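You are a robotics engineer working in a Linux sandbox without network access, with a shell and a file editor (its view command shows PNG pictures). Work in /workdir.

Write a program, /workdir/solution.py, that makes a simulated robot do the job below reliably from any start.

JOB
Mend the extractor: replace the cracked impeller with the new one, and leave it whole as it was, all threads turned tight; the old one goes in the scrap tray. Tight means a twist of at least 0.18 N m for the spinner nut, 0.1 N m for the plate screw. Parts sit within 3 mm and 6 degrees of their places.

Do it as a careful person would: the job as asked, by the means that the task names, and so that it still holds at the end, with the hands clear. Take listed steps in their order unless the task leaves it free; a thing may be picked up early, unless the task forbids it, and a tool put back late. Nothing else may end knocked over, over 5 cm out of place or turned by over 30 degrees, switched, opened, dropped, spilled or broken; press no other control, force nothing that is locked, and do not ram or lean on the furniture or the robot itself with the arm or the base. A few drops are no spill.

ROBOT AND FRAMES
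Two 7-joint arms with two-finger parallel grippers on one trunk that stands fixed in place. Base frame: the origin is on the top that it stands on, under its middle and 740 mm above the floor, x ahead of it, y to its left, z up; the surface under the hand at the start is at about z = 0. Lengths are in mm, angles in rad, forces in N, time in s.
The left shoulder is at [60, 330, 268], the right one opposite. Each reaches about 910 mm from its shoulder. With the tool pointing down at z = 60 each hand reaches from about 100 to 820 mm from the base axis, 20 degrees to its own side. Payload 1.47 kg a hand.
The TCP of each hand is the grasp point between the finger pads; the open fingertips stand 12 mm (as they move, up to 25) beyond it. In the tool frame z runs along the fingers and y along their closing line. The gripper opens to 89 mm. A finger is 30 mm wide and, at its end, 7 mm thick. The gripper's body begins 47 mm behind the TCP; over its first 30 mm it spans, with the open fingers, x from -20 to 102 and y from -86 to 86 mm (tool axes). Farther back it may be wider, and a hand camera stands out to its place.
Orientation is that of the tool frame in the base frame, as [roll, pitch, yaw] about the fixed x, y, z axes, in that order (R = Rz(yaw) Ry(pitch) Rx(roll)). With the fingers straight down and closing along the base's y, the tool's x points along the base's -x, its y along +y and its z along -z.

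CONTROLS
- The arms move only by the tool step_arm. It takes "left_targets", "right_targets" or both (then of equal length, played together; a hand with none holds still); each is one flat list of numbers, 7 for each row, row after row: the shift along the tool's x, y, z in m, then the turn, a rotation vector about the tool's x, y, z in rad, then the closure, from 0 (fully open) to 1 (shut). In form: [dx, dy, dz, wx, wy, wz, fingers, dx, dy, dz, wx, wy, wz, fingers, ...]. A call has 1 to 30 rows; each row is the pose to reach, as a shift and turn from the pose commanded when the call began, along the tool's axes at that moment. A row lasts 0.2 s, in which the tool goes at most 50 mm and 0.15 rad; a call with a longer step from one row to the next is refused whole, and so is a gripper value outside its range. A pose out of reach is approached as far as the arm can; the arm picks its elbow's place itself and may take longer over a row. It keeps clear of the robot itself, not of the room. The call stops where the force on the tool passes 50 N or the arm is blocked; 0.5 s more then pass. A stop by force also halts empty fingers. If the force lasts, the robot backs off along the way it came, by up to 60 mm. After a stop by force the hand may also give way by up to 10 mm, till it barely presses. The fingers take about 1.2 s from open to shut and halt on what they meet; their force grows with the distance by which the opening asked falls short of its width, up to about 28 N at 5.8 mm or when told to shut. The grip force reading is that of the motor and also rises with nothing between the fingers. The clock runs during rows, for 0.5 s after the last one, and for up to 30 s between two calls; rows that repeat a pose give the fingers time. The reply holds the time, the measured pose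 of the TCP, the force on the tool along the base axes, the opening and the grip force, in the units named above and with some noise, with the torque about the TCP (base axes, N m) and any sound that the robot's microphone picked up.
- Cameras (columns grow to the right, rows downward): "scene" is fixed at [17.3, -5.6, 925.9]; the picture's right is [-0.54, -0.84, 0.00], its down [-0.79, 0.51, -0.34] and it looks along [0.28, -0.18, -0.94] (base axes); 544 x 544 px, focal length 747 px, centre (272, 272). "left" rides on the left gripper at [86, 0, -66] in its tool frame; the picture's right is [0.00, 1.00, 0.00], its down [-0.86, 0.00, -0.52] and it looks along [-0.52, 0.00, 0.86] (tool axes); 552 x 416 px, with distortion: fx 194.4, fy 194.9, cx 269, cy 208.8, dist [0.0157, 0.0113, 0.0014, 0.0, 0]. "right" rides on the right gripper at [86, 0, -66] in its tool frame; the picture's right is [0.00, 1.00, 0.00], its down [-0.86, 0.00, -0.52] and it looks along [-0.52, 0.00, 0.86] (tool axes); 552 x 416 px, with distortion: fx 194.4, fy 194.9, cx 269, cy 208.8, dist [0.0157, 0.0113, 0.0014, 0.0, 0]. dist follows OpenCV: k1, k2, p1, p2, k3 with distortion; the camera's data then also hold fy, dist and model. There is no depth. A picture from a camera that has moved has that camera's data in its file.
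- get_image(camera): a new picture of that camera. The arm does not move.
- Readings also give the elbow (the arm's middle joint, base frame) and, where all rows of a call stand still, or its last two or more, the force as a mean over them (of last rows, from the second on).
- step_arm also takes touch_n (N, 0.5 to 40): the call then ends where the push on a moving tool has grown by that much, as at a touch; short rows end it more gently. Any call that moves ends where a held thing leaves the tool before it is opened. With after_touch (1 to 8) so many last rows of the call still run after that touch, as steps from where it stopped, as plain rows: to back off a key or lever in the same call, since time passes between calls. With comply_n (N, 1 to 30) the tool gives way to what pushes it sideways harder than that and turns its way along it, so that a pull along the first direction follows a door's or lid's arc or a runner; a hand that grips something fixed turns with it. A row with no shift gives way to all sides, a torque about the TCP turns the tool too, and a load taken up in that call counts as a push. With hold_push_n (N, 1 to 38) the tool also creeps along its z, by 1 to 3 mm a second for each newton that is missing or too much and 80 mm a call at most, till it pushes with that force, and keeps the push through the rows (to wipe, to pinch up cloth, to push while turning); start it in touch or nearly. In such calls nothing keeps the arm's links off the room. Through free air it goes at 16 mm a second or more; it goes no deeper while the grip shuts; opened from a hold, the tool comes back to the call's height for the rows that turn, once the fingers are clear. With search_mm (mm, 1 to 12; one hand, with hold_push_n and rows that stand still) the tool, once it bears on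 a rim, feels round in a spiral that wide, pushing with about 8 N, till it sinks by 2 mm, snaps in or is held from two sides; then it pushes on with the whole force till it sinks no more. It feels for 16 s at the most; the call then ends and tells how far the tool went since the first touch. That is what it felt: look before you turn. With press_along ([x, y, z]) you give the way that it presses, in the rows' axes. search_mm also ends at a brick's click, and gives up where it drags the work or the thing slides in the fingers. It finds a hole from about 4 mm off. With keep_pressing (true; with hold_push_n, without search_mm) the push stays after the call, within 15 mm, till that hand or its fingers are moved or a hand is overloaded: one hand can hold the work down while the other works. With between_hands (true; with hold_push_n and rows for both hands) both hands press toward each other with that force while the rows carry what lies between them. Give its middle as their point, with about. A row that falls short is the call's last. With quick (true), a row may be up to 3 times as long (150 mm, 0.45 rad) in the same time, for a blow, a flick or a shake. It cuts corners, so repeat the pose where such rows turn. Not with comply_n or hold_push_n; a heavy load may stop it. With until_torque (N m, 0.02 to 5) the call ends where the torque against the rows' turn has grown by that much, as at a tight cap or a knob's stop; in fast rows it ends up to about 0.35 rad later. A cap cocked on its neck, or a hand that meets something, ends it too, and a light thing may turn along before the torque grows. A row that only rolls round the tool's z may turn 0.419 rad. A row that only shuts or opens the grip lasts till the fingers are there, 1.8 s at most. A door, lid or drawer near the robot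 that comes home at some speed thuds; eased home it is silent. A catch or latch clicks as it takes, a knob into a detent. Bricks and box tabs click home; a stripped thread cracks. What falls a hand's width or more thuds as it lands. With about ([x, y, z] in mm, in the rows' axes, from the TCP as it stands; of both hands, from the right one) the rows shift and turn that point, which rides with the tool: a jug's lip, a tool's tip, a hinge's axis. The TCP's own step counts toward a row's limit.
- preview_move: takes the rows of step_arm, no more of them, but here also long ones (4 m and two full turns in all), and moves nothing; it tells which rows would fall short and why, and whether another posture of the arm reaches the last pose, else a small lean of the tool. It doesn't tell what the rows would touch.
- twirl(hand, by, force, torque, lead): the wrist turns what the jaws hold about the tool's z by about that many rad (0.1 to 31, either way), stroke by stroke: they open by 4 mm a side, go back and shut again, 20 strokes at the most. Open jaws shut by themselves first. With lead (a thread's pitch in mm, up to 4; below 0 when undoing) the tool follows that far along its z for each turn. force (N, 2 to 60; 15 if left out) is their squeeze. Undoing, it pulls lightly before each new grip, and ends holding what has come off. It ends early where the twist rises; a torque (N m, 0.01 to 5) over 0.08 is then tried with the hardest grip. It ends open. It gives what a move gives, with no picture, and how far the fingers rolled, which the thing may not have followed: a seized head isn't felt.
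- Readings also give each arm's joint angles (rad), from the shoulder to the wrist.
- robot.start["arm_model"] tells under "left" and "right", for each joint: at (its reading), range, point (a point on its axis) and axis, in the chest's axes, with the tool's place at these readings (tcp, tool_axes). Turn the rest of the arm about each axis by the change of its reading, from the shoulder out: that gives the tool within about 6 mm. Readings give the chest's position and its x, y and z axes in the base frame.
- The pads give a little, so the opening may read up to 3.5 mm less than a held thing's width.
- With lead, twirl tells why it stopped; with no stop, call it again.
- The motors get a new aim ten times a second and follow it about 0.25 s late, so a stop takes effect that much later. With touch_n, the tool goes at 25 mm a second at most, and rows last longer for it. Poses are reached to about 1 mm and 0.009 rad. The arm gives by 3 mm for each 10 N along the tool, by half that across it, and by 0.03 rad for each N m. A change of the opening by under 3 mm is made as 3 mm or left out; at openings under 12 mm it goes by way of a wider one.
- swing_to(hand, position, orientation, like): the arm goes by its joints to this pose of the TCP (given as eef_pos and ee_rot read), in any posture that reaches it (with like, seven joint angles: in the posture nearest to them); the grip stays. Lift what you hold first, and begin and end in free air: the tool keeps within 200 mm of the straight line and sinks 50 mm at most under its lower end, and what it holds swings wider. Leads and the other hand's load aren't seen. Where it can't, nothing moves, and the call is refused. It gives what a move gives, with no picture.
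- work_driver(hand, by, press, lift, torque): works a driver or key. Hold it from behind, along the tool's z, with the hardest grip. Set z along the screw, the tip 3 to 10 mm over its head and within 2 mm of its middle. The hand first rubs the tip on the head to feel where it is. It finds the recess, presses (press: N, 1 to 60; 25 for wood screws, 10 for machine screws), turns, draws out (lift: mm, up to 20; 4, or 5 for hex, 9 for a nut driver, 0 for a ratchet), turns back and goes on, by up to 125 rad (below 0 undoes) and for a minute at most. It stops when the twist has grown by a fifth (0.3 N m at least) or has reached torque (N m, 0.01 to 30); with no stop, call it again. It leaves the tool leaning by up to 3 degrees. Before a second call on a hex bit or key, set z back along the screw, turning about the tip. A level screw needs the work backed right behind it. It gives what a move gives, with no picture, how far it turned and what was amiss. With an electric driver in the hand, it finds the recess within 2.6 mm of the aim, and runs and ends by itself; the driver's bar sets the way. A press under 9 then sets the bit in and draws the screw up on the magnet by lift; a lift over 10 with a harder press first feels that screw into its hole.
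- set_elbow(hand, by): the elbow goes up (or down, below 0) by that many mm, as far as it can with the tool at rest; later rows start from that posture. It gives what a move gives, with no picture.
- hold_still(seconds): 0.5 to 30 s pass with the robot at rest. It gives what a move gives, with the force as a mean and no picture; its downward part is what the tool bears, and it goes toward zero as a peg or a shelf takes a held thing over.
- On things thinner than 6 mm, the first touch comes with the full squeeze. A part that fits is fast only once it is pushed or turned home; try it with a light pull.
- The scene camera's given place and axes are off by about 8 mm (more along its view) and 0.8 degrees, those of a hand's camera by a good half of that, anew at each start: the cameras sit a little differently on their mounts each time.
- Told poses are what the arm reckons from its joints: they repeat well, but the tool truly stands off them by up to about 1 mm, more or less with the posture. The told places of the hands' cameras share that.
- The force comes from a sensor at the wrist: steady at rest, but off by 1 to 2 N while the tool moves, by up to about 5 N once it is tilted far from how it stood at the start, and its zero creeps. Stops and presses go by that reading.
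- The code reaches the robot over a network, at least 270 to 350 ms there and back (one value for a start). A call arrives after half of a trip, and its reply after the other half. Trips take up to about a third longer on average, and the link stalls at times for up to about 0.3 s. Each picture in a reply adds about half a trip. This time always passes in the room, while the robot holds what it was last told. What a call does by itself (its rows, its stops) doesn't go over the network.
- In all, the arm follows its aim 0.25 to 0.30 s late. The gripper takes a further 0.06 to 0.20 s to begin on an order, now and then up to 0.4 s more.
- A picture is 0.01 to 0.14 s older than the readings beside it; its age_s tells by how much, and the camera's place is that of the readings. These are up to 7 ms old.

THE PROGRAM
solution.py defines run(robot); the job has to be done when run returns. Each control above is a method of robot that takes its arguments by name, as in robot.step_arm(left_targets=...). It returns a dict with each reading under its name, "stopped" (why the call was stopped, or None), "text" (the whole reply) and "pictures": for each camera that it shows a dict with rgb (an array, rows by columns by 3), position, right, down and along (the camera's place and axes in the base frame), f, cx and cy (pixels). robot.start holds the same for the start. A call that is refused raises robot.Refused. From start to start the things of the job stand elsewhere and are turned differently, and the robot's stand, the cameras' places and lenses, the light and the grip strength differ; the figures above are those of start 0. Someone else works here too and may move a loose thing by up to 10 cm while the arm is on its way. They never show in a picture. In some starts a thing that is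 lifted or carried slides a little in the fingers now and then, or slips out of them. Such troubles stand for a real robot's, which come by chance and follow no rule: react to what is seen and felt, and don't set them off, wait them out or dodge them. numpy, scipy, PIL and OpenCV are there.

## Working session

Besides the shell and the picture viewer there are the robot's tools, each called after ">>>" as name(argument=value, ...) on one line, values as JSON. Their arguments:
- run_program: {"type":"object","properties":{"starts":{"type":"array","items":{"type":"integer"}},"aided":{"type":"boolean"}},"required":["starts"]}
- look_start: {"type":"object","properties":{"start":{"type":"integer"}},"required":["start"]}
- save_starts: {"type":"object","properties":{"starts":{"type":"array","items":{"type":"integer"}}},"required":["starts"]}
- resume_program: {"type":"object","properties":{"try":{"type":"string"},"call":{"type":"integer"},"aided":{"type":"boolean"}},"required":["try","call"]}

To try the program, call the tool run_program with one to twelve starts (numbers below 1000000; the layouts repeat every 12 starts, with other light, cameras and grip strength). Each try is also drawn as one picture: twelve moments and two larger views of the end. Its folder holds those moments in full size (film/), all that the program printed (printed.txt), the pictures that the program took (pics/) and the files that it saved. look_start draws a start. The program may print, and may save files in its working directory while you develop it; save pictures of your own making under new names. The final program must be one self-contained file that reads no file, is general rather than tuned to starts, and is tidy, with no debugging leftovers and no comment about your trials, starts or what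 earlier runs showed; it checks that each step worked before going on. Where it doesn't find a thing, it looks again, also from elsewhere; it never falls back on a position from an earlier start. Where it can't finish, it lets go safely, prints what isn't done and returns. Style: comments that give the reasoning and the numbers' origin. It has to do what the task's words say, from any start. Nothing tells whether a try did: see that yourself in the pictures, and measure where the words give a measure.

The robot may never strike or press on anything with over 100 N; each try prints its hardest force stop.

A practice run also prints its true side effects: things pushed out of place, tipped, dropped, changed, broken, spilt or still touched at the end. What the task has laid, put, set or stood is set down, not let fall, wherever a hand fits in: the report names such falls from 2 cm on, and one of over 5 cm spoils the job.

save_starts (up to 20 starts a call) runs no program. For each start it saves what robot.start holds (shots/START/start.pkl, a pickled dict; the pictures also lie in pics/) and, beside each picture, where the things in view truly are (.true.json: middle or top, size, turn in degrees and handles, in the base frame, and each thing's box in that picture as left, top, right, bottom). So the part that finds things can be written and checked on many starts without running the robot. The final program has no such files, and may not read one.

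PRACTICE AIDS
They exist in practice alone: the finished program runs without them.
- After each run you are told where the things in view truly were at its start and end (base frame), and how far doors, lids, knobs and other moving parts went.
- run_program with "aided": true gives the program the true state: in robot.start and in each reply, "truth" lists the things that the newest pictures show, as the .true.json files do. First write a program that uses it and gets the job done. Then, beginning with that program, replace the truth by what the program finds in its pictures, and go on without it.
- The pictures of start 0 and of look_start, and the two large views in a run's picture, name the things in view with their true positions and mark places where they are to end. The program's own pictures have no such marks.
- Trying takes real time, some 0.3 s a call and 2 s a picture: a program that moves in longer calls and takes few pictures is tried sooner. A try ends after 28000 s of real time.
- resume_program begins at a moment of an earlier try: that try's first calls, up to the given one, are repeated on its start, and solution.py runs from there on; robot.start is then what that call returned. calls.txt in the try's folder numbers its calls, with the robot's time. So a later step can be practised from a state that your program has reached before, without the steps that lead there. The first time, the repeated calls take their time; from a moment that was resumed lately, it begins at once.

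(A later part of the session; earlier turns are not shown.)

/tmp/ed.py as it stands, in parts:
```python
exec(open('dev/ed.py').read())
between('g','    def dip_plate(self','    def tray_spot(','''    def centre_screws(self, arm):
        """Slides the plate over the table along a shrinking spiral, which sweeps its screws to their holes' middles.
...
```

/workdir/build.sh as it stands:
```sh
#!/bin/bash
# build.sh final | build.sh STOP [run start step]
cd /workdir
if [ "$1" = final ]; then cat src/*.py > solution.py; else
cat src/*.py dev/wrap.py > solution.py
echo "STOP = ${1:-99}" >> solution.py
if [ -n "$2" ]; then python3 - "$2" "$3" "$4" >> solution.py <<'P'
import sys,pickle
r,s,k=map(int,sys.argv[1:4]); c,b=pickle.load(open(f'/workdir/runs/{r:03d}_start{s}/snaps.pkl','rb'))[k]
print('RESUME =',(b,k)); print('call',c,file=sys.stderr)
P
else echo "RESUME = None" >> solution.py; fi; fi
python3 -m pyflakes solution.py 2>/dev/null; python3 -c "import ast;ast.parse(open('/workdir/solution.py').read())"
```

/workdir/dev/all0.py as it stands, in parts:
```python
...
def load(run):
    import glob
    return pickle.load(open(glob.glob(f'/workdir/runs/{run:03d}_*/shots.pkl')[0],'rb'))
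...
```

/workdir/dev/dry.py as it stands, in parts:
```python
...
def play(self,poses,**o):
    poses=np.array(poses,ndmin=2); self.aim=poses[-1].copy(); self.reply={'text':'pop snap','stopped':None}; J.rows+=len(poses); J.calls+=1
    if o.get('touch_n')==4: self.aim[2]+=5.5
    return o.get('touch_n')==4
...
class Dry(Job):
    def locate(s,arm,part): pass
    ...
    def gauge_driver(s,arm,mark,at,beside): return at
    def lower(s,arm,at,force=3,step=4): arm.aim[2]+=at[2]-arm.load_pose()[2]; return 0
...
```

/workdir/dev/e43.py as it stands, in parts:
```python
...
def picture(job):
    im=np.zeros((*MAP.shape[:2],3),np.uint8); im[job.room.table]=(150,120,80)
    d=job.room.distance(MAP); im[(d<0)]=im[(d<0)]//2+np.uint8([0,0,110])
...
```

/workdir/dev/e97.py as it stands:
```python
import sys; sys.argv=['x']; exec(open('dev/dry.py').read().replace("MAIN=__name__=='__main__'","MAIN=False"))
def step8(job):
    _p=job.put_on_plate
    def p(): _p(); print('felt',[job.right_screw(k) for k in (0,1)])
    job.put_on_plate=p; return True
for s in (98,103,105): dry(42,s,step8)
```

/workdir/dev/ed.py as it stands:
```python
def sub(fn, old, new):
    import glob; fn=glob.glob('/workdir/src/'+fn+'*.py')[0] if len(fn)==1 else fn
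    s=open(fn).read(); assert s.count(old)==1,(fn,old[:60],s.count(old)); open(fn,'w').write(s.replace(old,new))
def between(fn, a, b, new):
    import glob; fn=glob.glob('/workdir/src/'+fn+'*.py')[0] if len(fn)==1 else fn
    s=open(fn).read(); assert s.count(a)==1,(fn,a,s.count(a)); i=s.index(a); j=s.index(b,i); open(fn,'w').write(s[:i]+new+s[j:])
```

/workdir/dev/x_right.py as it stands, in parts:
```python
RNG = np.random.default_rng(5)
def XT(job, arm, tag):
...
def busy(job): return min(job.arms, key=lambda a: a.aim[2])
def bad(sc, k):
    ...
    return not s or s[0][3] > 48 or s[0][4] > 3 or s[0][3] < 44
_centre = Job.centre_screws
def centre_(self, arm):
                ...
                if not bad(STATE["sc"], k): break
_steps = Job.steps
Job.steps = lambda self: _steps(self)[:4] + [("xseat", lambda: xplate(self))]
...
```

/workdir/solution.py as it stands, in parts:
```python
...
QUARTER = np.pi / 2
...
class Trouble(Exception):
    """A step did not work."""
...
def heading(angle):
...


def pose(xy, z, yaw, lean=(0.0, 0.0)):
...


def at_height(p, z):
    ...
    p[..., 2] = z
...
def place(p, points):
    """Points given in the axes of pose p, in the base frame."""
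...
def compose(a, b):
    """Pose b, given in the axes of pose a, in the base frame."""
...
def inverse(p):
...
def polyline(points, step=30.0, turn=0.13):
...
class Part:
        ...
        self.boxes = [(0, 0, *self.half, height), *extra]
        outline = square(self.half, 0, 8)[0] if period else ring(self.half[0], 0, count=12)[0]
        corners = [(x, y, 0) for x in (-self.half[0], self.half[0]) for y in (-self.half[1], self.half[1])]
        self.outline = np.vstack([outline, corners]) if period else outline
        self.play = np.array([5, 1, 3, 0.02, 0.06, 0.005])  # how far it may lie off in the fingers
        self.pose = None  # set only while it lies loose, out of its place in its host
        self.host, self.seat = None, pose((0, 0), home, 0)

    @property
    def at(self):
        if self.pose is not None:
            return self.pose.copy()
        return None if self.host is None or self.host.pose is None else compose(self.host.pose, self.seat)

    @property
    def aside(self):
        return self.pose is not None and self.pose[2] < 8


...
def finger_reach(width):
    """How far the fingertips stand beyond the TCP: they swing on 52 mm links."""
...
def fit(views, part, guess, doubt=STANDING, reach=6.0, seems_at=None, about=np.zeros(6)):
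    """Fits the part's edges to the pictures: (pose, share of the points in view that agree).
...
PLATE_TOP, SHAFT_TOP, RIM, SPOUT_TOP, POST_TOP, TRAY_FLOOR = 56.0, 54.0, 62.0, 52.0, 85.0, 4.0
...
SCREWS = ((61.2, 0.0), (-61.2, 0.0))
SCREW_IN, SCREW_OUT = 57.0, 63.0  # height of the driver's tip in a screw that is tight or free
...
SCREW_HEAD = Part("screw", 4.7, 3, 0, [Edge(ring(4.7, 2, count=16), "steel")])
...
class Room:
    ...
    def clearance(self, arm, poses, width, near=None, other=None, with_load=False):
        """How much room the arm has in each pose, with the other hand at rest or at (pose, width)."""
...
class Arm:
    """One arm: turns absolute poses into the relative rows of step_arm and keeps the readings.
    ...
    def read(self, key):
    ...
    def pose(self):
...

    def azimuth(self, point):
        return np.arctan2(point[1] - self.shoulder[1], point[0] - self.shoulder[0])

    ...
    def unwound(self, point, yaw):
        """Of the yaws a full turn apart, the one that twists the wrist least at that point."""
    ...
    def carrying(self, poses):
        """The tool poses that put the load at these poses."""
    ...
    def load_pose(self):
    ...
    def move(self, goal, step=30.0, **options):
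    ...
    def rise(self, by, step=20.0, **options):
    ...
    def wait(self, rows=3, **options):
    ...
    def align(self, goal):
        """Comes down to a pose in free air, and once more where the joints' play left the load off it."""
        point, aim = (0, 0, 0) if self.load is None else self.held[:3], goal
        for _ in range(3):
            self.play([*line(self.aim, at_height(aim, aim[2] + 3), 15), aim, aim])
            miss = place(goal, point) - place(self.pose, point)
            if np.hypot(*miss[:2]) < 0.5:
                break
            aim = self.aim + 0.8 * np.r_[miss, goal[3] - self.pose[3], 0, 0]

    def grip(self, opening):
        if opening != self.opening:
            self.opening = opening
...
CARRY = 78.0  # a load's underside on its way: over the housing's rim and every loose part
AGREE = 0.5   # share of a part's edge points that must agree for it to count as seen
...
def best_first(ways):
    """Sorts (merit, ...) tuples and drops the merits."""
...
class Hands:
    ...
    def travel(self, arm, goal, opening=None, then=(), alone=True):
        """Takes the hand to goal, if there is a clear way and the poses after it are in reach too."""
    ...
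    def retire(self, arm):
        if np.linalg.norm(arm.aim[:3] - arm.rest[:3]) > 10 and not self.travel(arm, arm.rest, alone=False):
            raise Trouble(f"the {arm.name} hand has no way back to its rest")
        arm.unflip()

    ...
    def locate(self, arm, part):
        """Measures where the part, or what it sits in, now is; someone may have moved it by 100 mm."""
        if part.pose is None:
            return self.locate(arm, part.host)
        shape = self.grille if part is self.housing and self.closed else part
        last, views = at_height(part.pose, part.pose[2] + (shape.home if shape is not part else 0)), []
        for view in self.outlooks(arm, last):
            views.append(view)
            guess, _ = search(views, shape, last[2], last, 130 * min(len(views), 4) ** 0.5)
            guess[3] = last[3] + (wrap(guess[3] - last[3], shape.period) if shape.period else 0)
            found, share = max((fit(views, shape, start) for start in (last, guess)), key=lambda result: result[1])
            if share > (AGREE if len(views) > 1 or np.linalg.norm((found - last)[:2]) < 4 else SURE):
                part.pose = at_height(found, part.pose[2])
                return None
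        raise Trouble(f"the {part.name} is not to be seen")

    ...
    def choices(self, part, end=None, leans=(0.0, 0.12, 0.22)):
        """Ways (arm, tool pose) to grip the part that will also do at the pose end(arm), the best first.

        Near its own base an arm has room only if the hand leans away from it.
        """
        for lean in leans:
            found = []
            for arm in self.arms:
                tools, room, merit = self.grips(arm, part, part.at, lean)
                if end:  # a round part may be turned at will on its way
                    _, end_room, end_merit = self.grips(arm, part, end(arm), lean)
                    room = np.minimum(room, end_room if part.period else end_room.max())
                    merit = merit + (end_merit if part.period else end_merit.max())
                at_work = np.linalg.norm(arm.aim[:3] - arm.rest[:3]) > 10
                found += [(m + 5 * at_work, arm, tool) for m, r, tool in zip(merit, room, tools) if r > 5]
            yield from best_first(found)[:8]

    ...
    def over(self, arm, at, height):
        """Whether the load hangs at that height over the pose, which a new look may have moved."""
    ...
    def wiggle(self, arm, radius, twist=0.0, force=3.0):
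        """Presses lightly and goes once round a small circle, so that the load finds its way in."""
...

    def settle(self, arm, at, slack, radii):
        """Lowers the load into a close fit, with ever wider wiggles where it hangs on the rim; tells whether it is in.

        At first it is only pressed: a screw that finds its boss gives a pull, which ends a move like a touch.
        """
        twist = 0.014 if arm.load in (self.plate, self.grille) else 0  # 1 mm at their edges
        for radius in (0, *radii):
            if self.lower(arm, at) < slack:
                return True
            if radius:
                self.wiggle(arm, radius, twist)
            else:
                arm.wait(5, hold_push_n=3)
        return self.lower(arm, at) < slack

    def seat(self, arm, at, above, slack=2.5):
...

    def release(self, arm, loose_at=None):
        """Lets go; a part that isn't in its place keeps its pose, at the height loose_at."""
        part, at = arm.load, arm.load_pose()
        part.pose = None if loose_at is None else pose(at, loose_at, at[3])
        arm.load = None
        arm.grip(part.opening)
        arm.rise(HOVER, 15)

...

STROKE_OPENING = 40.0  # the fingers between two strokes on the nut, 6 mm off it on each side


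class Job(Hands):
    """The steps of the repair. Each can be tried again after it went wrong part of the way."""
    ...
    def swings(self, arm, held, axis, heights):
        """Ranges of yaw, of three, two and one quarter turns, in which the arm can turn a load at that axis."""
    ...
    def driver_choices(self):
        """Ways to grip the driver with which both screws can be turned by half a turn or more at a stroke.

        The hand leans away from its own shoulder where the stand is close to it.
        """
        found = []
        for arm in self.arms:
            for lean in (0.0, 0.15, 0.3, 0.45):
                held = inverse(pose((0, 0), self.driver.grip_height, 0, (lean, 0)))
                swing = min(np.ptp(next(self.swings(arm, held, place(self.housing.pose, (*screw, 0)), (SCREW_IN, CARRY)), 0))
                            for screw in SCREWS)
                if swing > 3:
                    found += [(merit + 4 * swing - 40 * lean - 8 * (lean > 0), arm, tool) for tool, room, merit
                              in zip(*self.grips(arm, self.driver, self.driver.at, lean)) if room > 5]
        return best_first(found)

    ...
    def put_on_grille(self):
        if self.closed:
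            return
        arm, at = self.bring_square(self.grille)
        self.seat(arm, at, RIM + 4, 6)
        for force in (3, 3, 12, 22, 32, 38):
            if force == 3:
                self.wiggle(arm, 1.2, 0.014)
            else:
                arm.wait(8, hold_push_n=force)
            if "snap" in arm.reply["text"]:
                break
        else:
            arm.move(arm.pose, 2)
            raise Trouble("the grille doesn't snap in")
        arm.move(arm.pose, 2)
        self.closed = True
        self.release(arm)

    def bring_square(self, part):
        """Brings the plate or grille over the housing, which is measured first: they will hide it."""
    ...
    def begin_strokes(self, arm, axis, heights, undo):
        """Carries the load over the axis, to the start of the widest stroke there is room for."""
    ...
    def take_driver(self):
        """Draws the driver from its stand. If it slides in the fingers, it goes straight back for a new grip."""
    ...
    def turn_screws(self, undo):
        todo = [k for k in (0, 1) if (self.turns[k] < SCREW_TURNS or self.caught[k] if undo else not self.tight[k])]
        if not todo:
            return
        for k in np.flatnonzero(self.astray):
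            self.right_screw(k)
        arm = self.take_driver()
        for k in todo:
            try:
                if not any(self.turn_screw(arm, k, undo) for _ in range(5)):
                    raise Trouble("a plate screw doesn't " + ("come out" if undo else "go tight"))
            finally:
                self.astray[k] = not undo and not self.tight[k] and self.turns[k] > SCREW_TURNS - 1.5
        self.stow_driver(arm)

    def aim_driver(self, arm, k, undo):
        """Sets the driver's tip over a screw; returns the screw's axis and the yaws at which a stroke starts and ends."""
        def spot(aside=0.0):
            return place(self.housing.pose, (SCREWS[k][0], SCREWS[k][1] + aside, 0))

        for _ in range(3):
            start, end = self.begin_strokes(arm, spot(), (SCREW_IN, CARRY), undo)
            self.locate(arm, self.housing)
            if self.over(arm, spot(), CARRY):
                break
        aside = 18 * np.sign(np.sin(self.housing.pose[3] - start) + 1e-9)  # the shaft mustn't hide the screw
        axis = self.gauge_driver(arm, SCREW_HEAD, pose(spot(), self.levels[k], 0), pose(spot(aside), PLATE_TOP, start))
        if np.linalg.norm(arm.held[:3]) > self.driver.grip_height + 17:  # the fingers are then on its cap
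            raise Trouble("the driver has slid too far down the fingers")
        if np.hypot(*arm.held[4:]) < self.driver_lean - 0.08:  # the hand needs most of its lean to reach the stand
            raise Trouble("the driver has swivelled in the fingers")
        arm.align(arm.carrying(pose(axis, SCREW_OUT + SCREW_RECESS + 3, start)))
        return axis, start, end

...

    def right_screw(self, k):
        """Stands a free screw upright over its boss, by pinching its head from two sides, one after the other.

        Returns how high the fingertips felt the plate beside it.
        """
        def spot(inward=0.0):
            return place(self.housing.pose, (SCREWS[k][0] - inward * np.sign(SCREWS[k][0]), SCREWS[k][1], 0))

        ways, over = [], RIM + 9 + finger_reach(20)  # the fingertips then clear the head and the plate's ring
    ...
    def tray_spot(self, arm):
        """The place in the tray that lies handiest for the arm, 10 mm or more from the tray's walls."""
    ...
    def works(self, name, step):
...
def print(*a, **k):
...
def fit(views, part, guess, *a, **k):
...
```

View /workdir/v1.png

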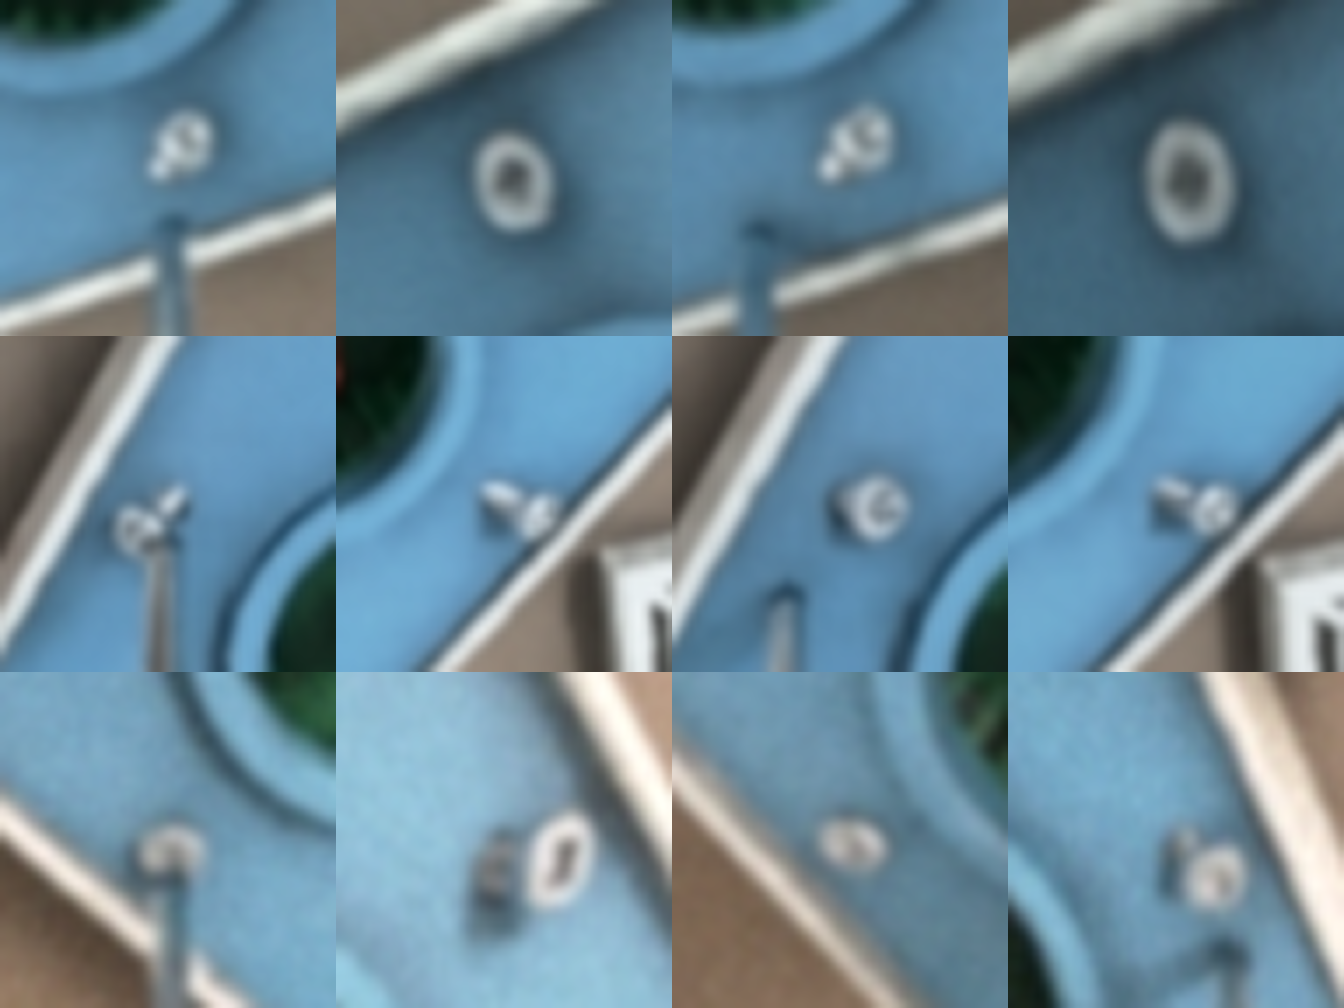

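```bash
cd /workdir; cat > dev/p3.py <<'E'
exec(open('dev/ed.py').read())
between('f',"    def settle(self, arm, at, slack, radii):","    def release(",'''    def seat(self, arm, at, above, slack=2.5, twist=0.0):
        """Lowers the load from that height into a close fit; where it hangs on the rim, it is wiggled in."""
        arm.align(arm.carrying(at_height(at, above)))
        for radius in (1.0, 1.5, 2.2, 3.0):
            if self.lower(arm, at) < slack:
                return
            self.wiggle(arm, radius, twist)
        if self.lower(arm, at) > slack:
            raise Trouble(f"the {arm.load.name} doesn't go into its place")

''')
sub('f','''        """Measures where the part, or what it sits in, now is; someone may have moved it by 100 mm."""''',
'''        """Measures where the part, or what it sits in, now is; someone may have moved it by 100 mm.

        Returns the last picture.
        """''')
sub('f',"""                part.pose = at_height(found, part.pose[2])
                return None""","""                part.pose = at_height(found, part.pose[2])
                return view""")
sub('g',"self.seat(arm, at, RIM + 4, 6)","self.seat(arm, at, RIM + 4, 6, EDGE_TWIST)")
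sub('g',"self.wiggle(arm, 1.2, 0.014)","self.wiggle(arm, 1.2, EDGE_TWIST)")
sub('g',"""6 mm off it on each side
""","""6 mm off it on each side
EDGE_TWIST = 0.014     # moves the edges of the plate or the grille by 1 mm
""")
between('g',"    def right_screw(self, k):","    def tray_spot(",'''    def seat_plate(self, arm, at):
        """Lowers the plate into the rim; tells whether it got home.

        A wiggle can topple a screw that already touches its boss. So the plate is first only pressed, for a
        screw that finds its boss gives a pull like a touch, and then slid away from the side on which it hangs.
        """
        arm.align(arm.carrying(at_height(at, RIM + 2.5)))
        idle = arm.read("moment")
        for _ in range(5):
            height = self.lower(arm, at)
            if height < 2:
                return True
            arm.wait(5, hold_push_n=3)
            if arm.load_pose()[2] - at[2] > height - 1.5:
                x, y, _ = arm.read("moment") - idle
                if np.hypot(x, y) > 0.08:  # 3 N on one edge make 0.2 N m
                    arm.move(arm.aim + pose(1.3 * heading(np.arctan2(-x, y)), 0, 0), 0.3, hold_push_n=3)
                else:
                    self.wiggle(arm, 1.0, EDGE_TWIST)
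        return self.lower(arm, at) < 2

    def put_on_plate(self):
        if self.plate.pose is not None:
            arm, at = self.bring_square(self.plate)
            home = self.seat_plate(arm, at)
            if arm.load_pose()[2] > RIM - 1:
                raise Trouble("the plate doesn't go into the rim")
            self.astray = [True, True]  # inside the rim, only a leaning screw can prop it up
            self.release(arm)
            if home:
                view = self.locate(arm, self.housing)
                self.astray = [not self.screw_stands(view, k) for k in (0, 1)]
        self.right_screws()

    def screw_at(self, k, z=0.0, inward=0.0, aside=0.0):
        """A pose on a screw's axis, or beside it, with the fan's yaw."""
        x, y = SCREWS[k]
        return compose(self.housing.pose, pose((x - inward * np.sign(x), y + aside), z, 0))

    def screw_stands(self, view, k):
        """Whether the picture shows that screw upright; one that leans has its head 4 to 7 mm off."""
        at = self.screw_at(k, self.levels[k])
        found, share = fit([view], SCREW_HEAD, at, np.array([3, 3, 0, 0, 0, 0]), 5)
        return share > AGREE and np.linalg.norm((found - at)[:2]) < 2.6

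    def pinch_screw(self, arm, k, yaw, radial):
        """Sets a leaning screw upright along the fingers' closing line; returns how high they felt the plate.

        The rim leaves the fingers no room to open toward it. So they come down beside the screw and slide over
        it, which rolls a head that leans toward the rim or the ring into the gap between them.
        """
        def tool(z, *shift):
            return pose(self.screw_at(k, 0, *shift), z, yaw)

        arm.opening = 14 if radial else 34  # the head is 11 wide, and the rim 15 from its middle
        reach = finger_reach(arm.opening)
        arm.align(tool(RIM + 10 + reach, 3, 29 * radial))
        arm.rise(-20, 2.5, touch_n=3)
        felt, low = arm.pose[2] - reach, arm.pose[2] + 1.5
        way = [tool(low, 3, 29), tool(low, 0, 26), tool(low)] if radial else [tool(low, 3)]
        arm.move(way[0])
        with suppress(Trouble):  # a head that slips from the fingers ends a move
            if not (radial and arm.play(polyline(way, 3), touch_n=3)):
                arm.grip(0)
                arm.play([way[-1] + [0, 0, up, 0, 0, 0] for up in (1.5, 3, 3, 3, 1.5, 0)])  # frees its tip
        arm.grip(14 if radial else 24)
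        arm.move(at_height(arm.aim, RIM + 10 + reach), 4)
        return felt

    def right_screw(self, k):
        """Pinches a screw's head from two sides in turn; tells whether it and the plate were already right."""
        ways, at = [], self.screw_at(k)
        for arm, turn, quarter in product(self.arms, (0, np.pi), (QUARTER, -QUARTER)):
            middle = arm.unwound(at, at[3] + turn + quarter / 2)
            tools = np.array([pose(at, z, middle + t * quarter) for z in (140, 82) for t in (-0.5, 0.5)])
            room = self.room.clearance(arm, tools, 34, self.housing.pose).min()
            if room > 5:
                merit = min(room, 30) - 4 * abs(middle - arm.azimuth(at)) - arm.radius(at) / 40 + 10 * arm.at_work
                ways.append((merit, arm, tools))
        arm, tools = next(((arm, tools) for arm, tools in best_first(ways) if self.travel(arm, tools[0], 34, tools[1:])),
                          (None, None))
        if arm is None:
            raise Trouble("no hand can reach a plate screw")
        stands = self.screw_stands(self.locate(arm, self.housing), k)
        if np.hypot(*(self.screw_at(k) - arm.aim)[:2]) > 12:
            return False  # the fan isn't where it was
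        right = self.pinch_screw(arm, k, tools[0, 3], False) < PLATE_TOP + 2 and stands
        if not right:
            self.pinch_screw(arm, k, tools[1, 3], True)
            self.pinch_screw(arm, k, tools[0, 3], False)
        arm.move(at_height(arm.aim, 140), 15)
        return right

    def right_screws(self):
        for _ in range(5):
            for k in np.flatnonzero(self.astray):
                self.astray[k] = not self.right_screw(k)
        if any(self.astray):
            raise Trouble("a plate screw doesn't stand in its boss")

''')
sub('g',"""        for k in np.flatnonzero(self.astray):
            self.right_screw(k)
        arm = self.take_driver()""","""        self.right_screws()
        arm = self.take_driver()""")
between('g',"        def spot(aside=0.0):","        if np.linalg.norm(arm.held[:3]) > self.driver.grip_height + 17",'''        for _ in range(3):
            start, end = self.begin_strokes(arm, self.screw_at(k), (SCREW_IN, CARRY), undo)
            self.locate(arm, self.housing)
            if self.over(arm, self.screw_at(k), CARRY):
                break
        aside = 18 * np.sign(np.sin(self.housing.pose[3] - start) + 1e-9)  # the shaft mustn't hide the screw
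        beside = pose(self.screw_at(k, aside=aside), PLATE_TOP, start)
        axis = self.gauge_driver(arm, SCREW_HEAD, self.screw_at(k, self.levels[k]), beside)
''')
sub('g',"""                swing = min(np.ptp(next(self.swings(arm, held, place(self.housing.pose, (*screw, 0)), (SCREW_IN, CARRY)), 0))
                            for screw in SCREWS)""","""                swing = min(np.ptp(next(self.swings(arm, held, self.screw_at(k), (SCREW_IN, CARRY)), 0)) for k in (0, 1))""")
sub('e','''    def azimuth(self, point):''','''    @property
    def at_work(self):
        return np.linalg.norm(self.aim[:3] - self.rest[:3]) > 10

    def azimuth(self, point):''')
sub('f',"if np.linalg.norm(arm.aim[:3] - arm.rest[:3]) > 10 and not self.travel","if arm.at_work and not self.travel")
sub('f',"""                at_work = np.linalg.norm(arm.aim[:3] - arm.rest[:3]) > 10
                found += [(m + 5 * at_work,""","""                found += [(m + 5 * arm.at_work,""")
E
python3 dev/p3.py
python3 - <<'E'
s=open('/workdir/dev/x_right.py').read()
i=s.index('_centre = Job.centre_screws'); j=s.index('_steps = Job.steps')
s=s[:i]+'''_seat = Job.seat_plate
def seat_(self, arm, at):
    off = 1.8 * heading((abs(at[0]) * 77.7) % 6.28); print("X offset", off)
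    _play0 = Arm.play
    def pl(a, *p, **o):
        r = _play0(a, *p, **o); print("X     z %.1f" % a.load_pose()[2], (a.load_pose() - at)[:2], o.get("hold_push_n"), "M", a.read("moment"), "F", a.read("ft_force")); return r
    Arm.play = pl
    try: return _seat(self, arm, at + [*off, 0, 0, 0, 0])
    finally: Arm.play = _play0
Job.seat_plate = seat_
_pinch = Job.pinch_screw
def pinch_(self, arm, k, yaw, radial):
    top = _pinch(self, arm, k, yaw, radial); STATE["sc"] = XT(self, arm, "%s %d felt %.1f" % ("TR"[radial], k, top)); return top
Job.pinch_screw = pinch_
_stands = Job.screw_stands
def stands_(self, view, k):
    r = _stands(self, view, k); print("X stands", k, r); return r
Job.screw_stands = stands_
def upset(job, k):
    spot = job.screw_at(k); arm = busy(job)
    yaw = min((arm.unwound(spot, job.housing.pose[3] + t) for t in (0, np.pi)), key=lambda y: abs(y - arm.azimuth(spot)))
    if not job.travel(arm, pose(spot, 140, yaw), 30): return False
    job.locate(arm, job.housing)
    arm.align(pose(job.screw_at(k, 0, 3), 96, yaw)); arm.rise(-9, 2.5, touch_n=3); arm.grip(0); arm.rise(5, 1.5)
    hole = pose(job.screw_at(k), 57.5, 0); tool = compose(inverse(hole), arm.aim)
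    lean = 0.38 * heading(arm.azimuth(spot) + RNG.uniform(-0.7, 0.7))
    try: arm.play([compose(pose(hole, 57.5, 0, lean * t), tool) for t in np.linspace(0.1, 1, 10)], touch_n=6)
    except Trouble as t: print("X", t)
    arm.grip(26); arm.rise(50, 10); arm.move(pose(arm.aim, 140, yaw)); return True
def xplate(job):
    job.works("x put", job.put_on_plate)
    if any(a.load for a in job.arms): return
    sc = XT(job, busy(job), "seated")
    if bad(sc, 0) or bad(sc, 1): return
    for k in (0, 1, 0):
        if upset(job, k) and bad(XT(job, busy(job), "upset"), k):
            job.astray[k] = True; job.right_screws()
'''+s[j:]
open('/workdir/dev/x_right.py','w').write(s)
s=open('/workdir/dev/e97.py').read().replace("print('felt',[job.right_screw(k) for k in (0,1)])","print('felt',[job.right_screw(k) for k in (0,1)])")
E
sed -i 's/^Arm.unflip=.*/Arm.unflip=lambda s:None; Job.screw_stands=lambda *a:True; Job.seat_plate=lambda s,arm,at:s.lower(arm,at)==0/' dev/dry.py; python3 dev/e97.py 2>&1 | tail; ./build.sh 99;  cat dev/x_right.py >> solution.py; python3 -c "import ast;ast.parse(open('/workdir/solution.py').read())"
```

```text
While undoing the plate screws: no hand can reach the driver.
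felt [True, True]
98 2 ok cpu 7 gri:r @240,260 dri:r(0.30) q3 q3 pla:r @500,-380 nut:r @300,0 old:r new:r nut:r pla:r dri:r(0.30) q3 q3 gri:r
felt [True, True]
103 7 ok cpu 10 slide100,-40 gri:l(0.20) gri:l @280,440 dri:l q3 q3 pla:l @480,420 nut:l @200,-220 old:r new:r nut:l pla:l dri:l q3 q3 gri:l slide-100,40 gri:l(0.20)
felt [True, True]
105 9 ok cpu 5 gri:l @380,480 dri:l q3 q3 pla:l @100,580 nut:l @320,200 old:l new:l(0.22) nut:l pla:l dri:l q3 q3 gri:l
```

```bash
cd /workdir && ls runs | tail -5 && tail -60 solution.py
```

```text
051_start189
052_start185
052_start186
052_start188
052_start189
STOP = 99
RESUME = None

RNG = np.random.default_rng(5)
def XT(job, arm, tag):
    v = arm.look(); tr = list(STATE["last"]["truth"])
    if sum(t["name"] == "plate screw" for t in tr) < 2: tr += arm.robot.get_image(camera="scene")["truth"]
    H = job.housing.pose
    sc = sorted({tuple(int(v) for v in ((np.r_[t["centre"]] - H[:3]) @ frame(H)).round()) + (t["foot_top_z"][0], t["tilt"]) for t in tr if t["name"] == "plate screw" and "centre" in t}, reverse=True)
    pl = [(t["foot_top_z"], t["tilt"]) for t in tr if t["name"] == "inlet plate" and "centre" in t][:1]
    fits = []
    for s in SCREWS:
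        at = pose(place(H, (*s, 0)), SCREW_OUT, 0); f, sh = _fit([v], SCREW_HEAD, at, np.array([3, 3, 0, 0, 0, 0]), 5)
        fits.append("%.1f/%.2f" % (np.linalg.norm((f - at)[:2]), sh))
    print("X [%d]  %-10s" % (len(SHOTS) - 1, tag), sc, pl, fits); return sc
def busy(job): return min(job.arms, key=lambda a: a.aim[2])
def bad(sc, k):
    s = [s for s in sc if (s[0] > 0) == (k == 0)]
    return not s or s[0][3] > 48 or s[0][4] > 3 or s[0][3] < 44
_seat = Job.seat_plate
def seat_(self, arm, at):
    off = 1.8 * heading((abs(at[0]) * 77.7) % 6.28); print("X offset", off)
    _play0 = Arm.play
    def pl(a, *p, **o):
        r = _play0(a, *p, **o); print("X     z %.1f" % a.load_pose()[2], (a.load_pose() - at)[:2], o.get("hold_push_n"), "M", a.read("moment"), "F", a.read("ft_force")); return r
    Arm.play = pl
    try: return _seat(self, arm, at + [*off, 0, 0, 0, 0])
    finally: Arm.play = _play0
Job.seat_plate = seat_
_pinch = Job.pinch_screw
def pinch_(self, arm, k, yaw, radial):
    top = _pinch(self, arm, k, yaw, radial); STATE["sc"] = XT(self, arm, "%s %d felt %.1f" % ("TR"[radial], k, top)); return top
Job.pinch_screw = pinch_
_stands = Job.screw_stands
def stands_(self, view, k):
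    r = _stands(self, view, k); print("X stands", k, r); return r
Job.screw_stands = stands_
def upset(job, k):
    spot = job.screw_at(k); arm = busy(job)
    yaw = min((arm.unwound(spot, job.housing.pose[3] + t) for t in (0, np.pi)), key=lambda y: abs(y - arm.azimuth(spot)))
    if not job.travel(arm, pose(spot, 140, yaw), 30): return False
    job.locate(arm, job.housing)
    arm.align(pose(job.screw_at(k, 0, 3), 96, yaw)); arm.rise(-9, 2.5, touch_n=3); arm.grip(0); arm.rise(5, 1.5)
    hole = pose(job.screw_at(k), 57.5, 0); tool = compose(inverse(hole), arm.aim)
    lean = 0.38 * heading(arm.azimuth(spot) + RNG.uniform(-0.7, 0.7))
    try: arm.play([compose(pose(hole, 57.5, 0, lean * t), tool) for t in np.linspace(0.1, 1, 10)], touch_n=6)
    except Trouble as t: print("X", t)
    arm.grip(26); arm.rise(50, 10); arm.move(pose(arm.aim, 140, yaw)); return True
def xplate(job):
    job.works("x put", job.put_on_plate)
    if any(a.load for a in job.arms): return
    sc = XT(job, busy(job), "seated")
    if bad(sc, 0) or bad(sc, 1): return
    for k in (0, 1, 0):
        if upset(job, k) and bad(XT(job, busy(job), "upset"), k):
            job.astray[k] = True; job.right_screws()
_steps = Job.steps
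Job.steps = lambda self: _steps(self)[:4] + [("xseat", lambda: xplate(self))]
_attempt = Job.attempt
Job.attempt = lambda self, name, step: self.works(name, step) if name == "xseat" else _attempt(self, name, step)
```

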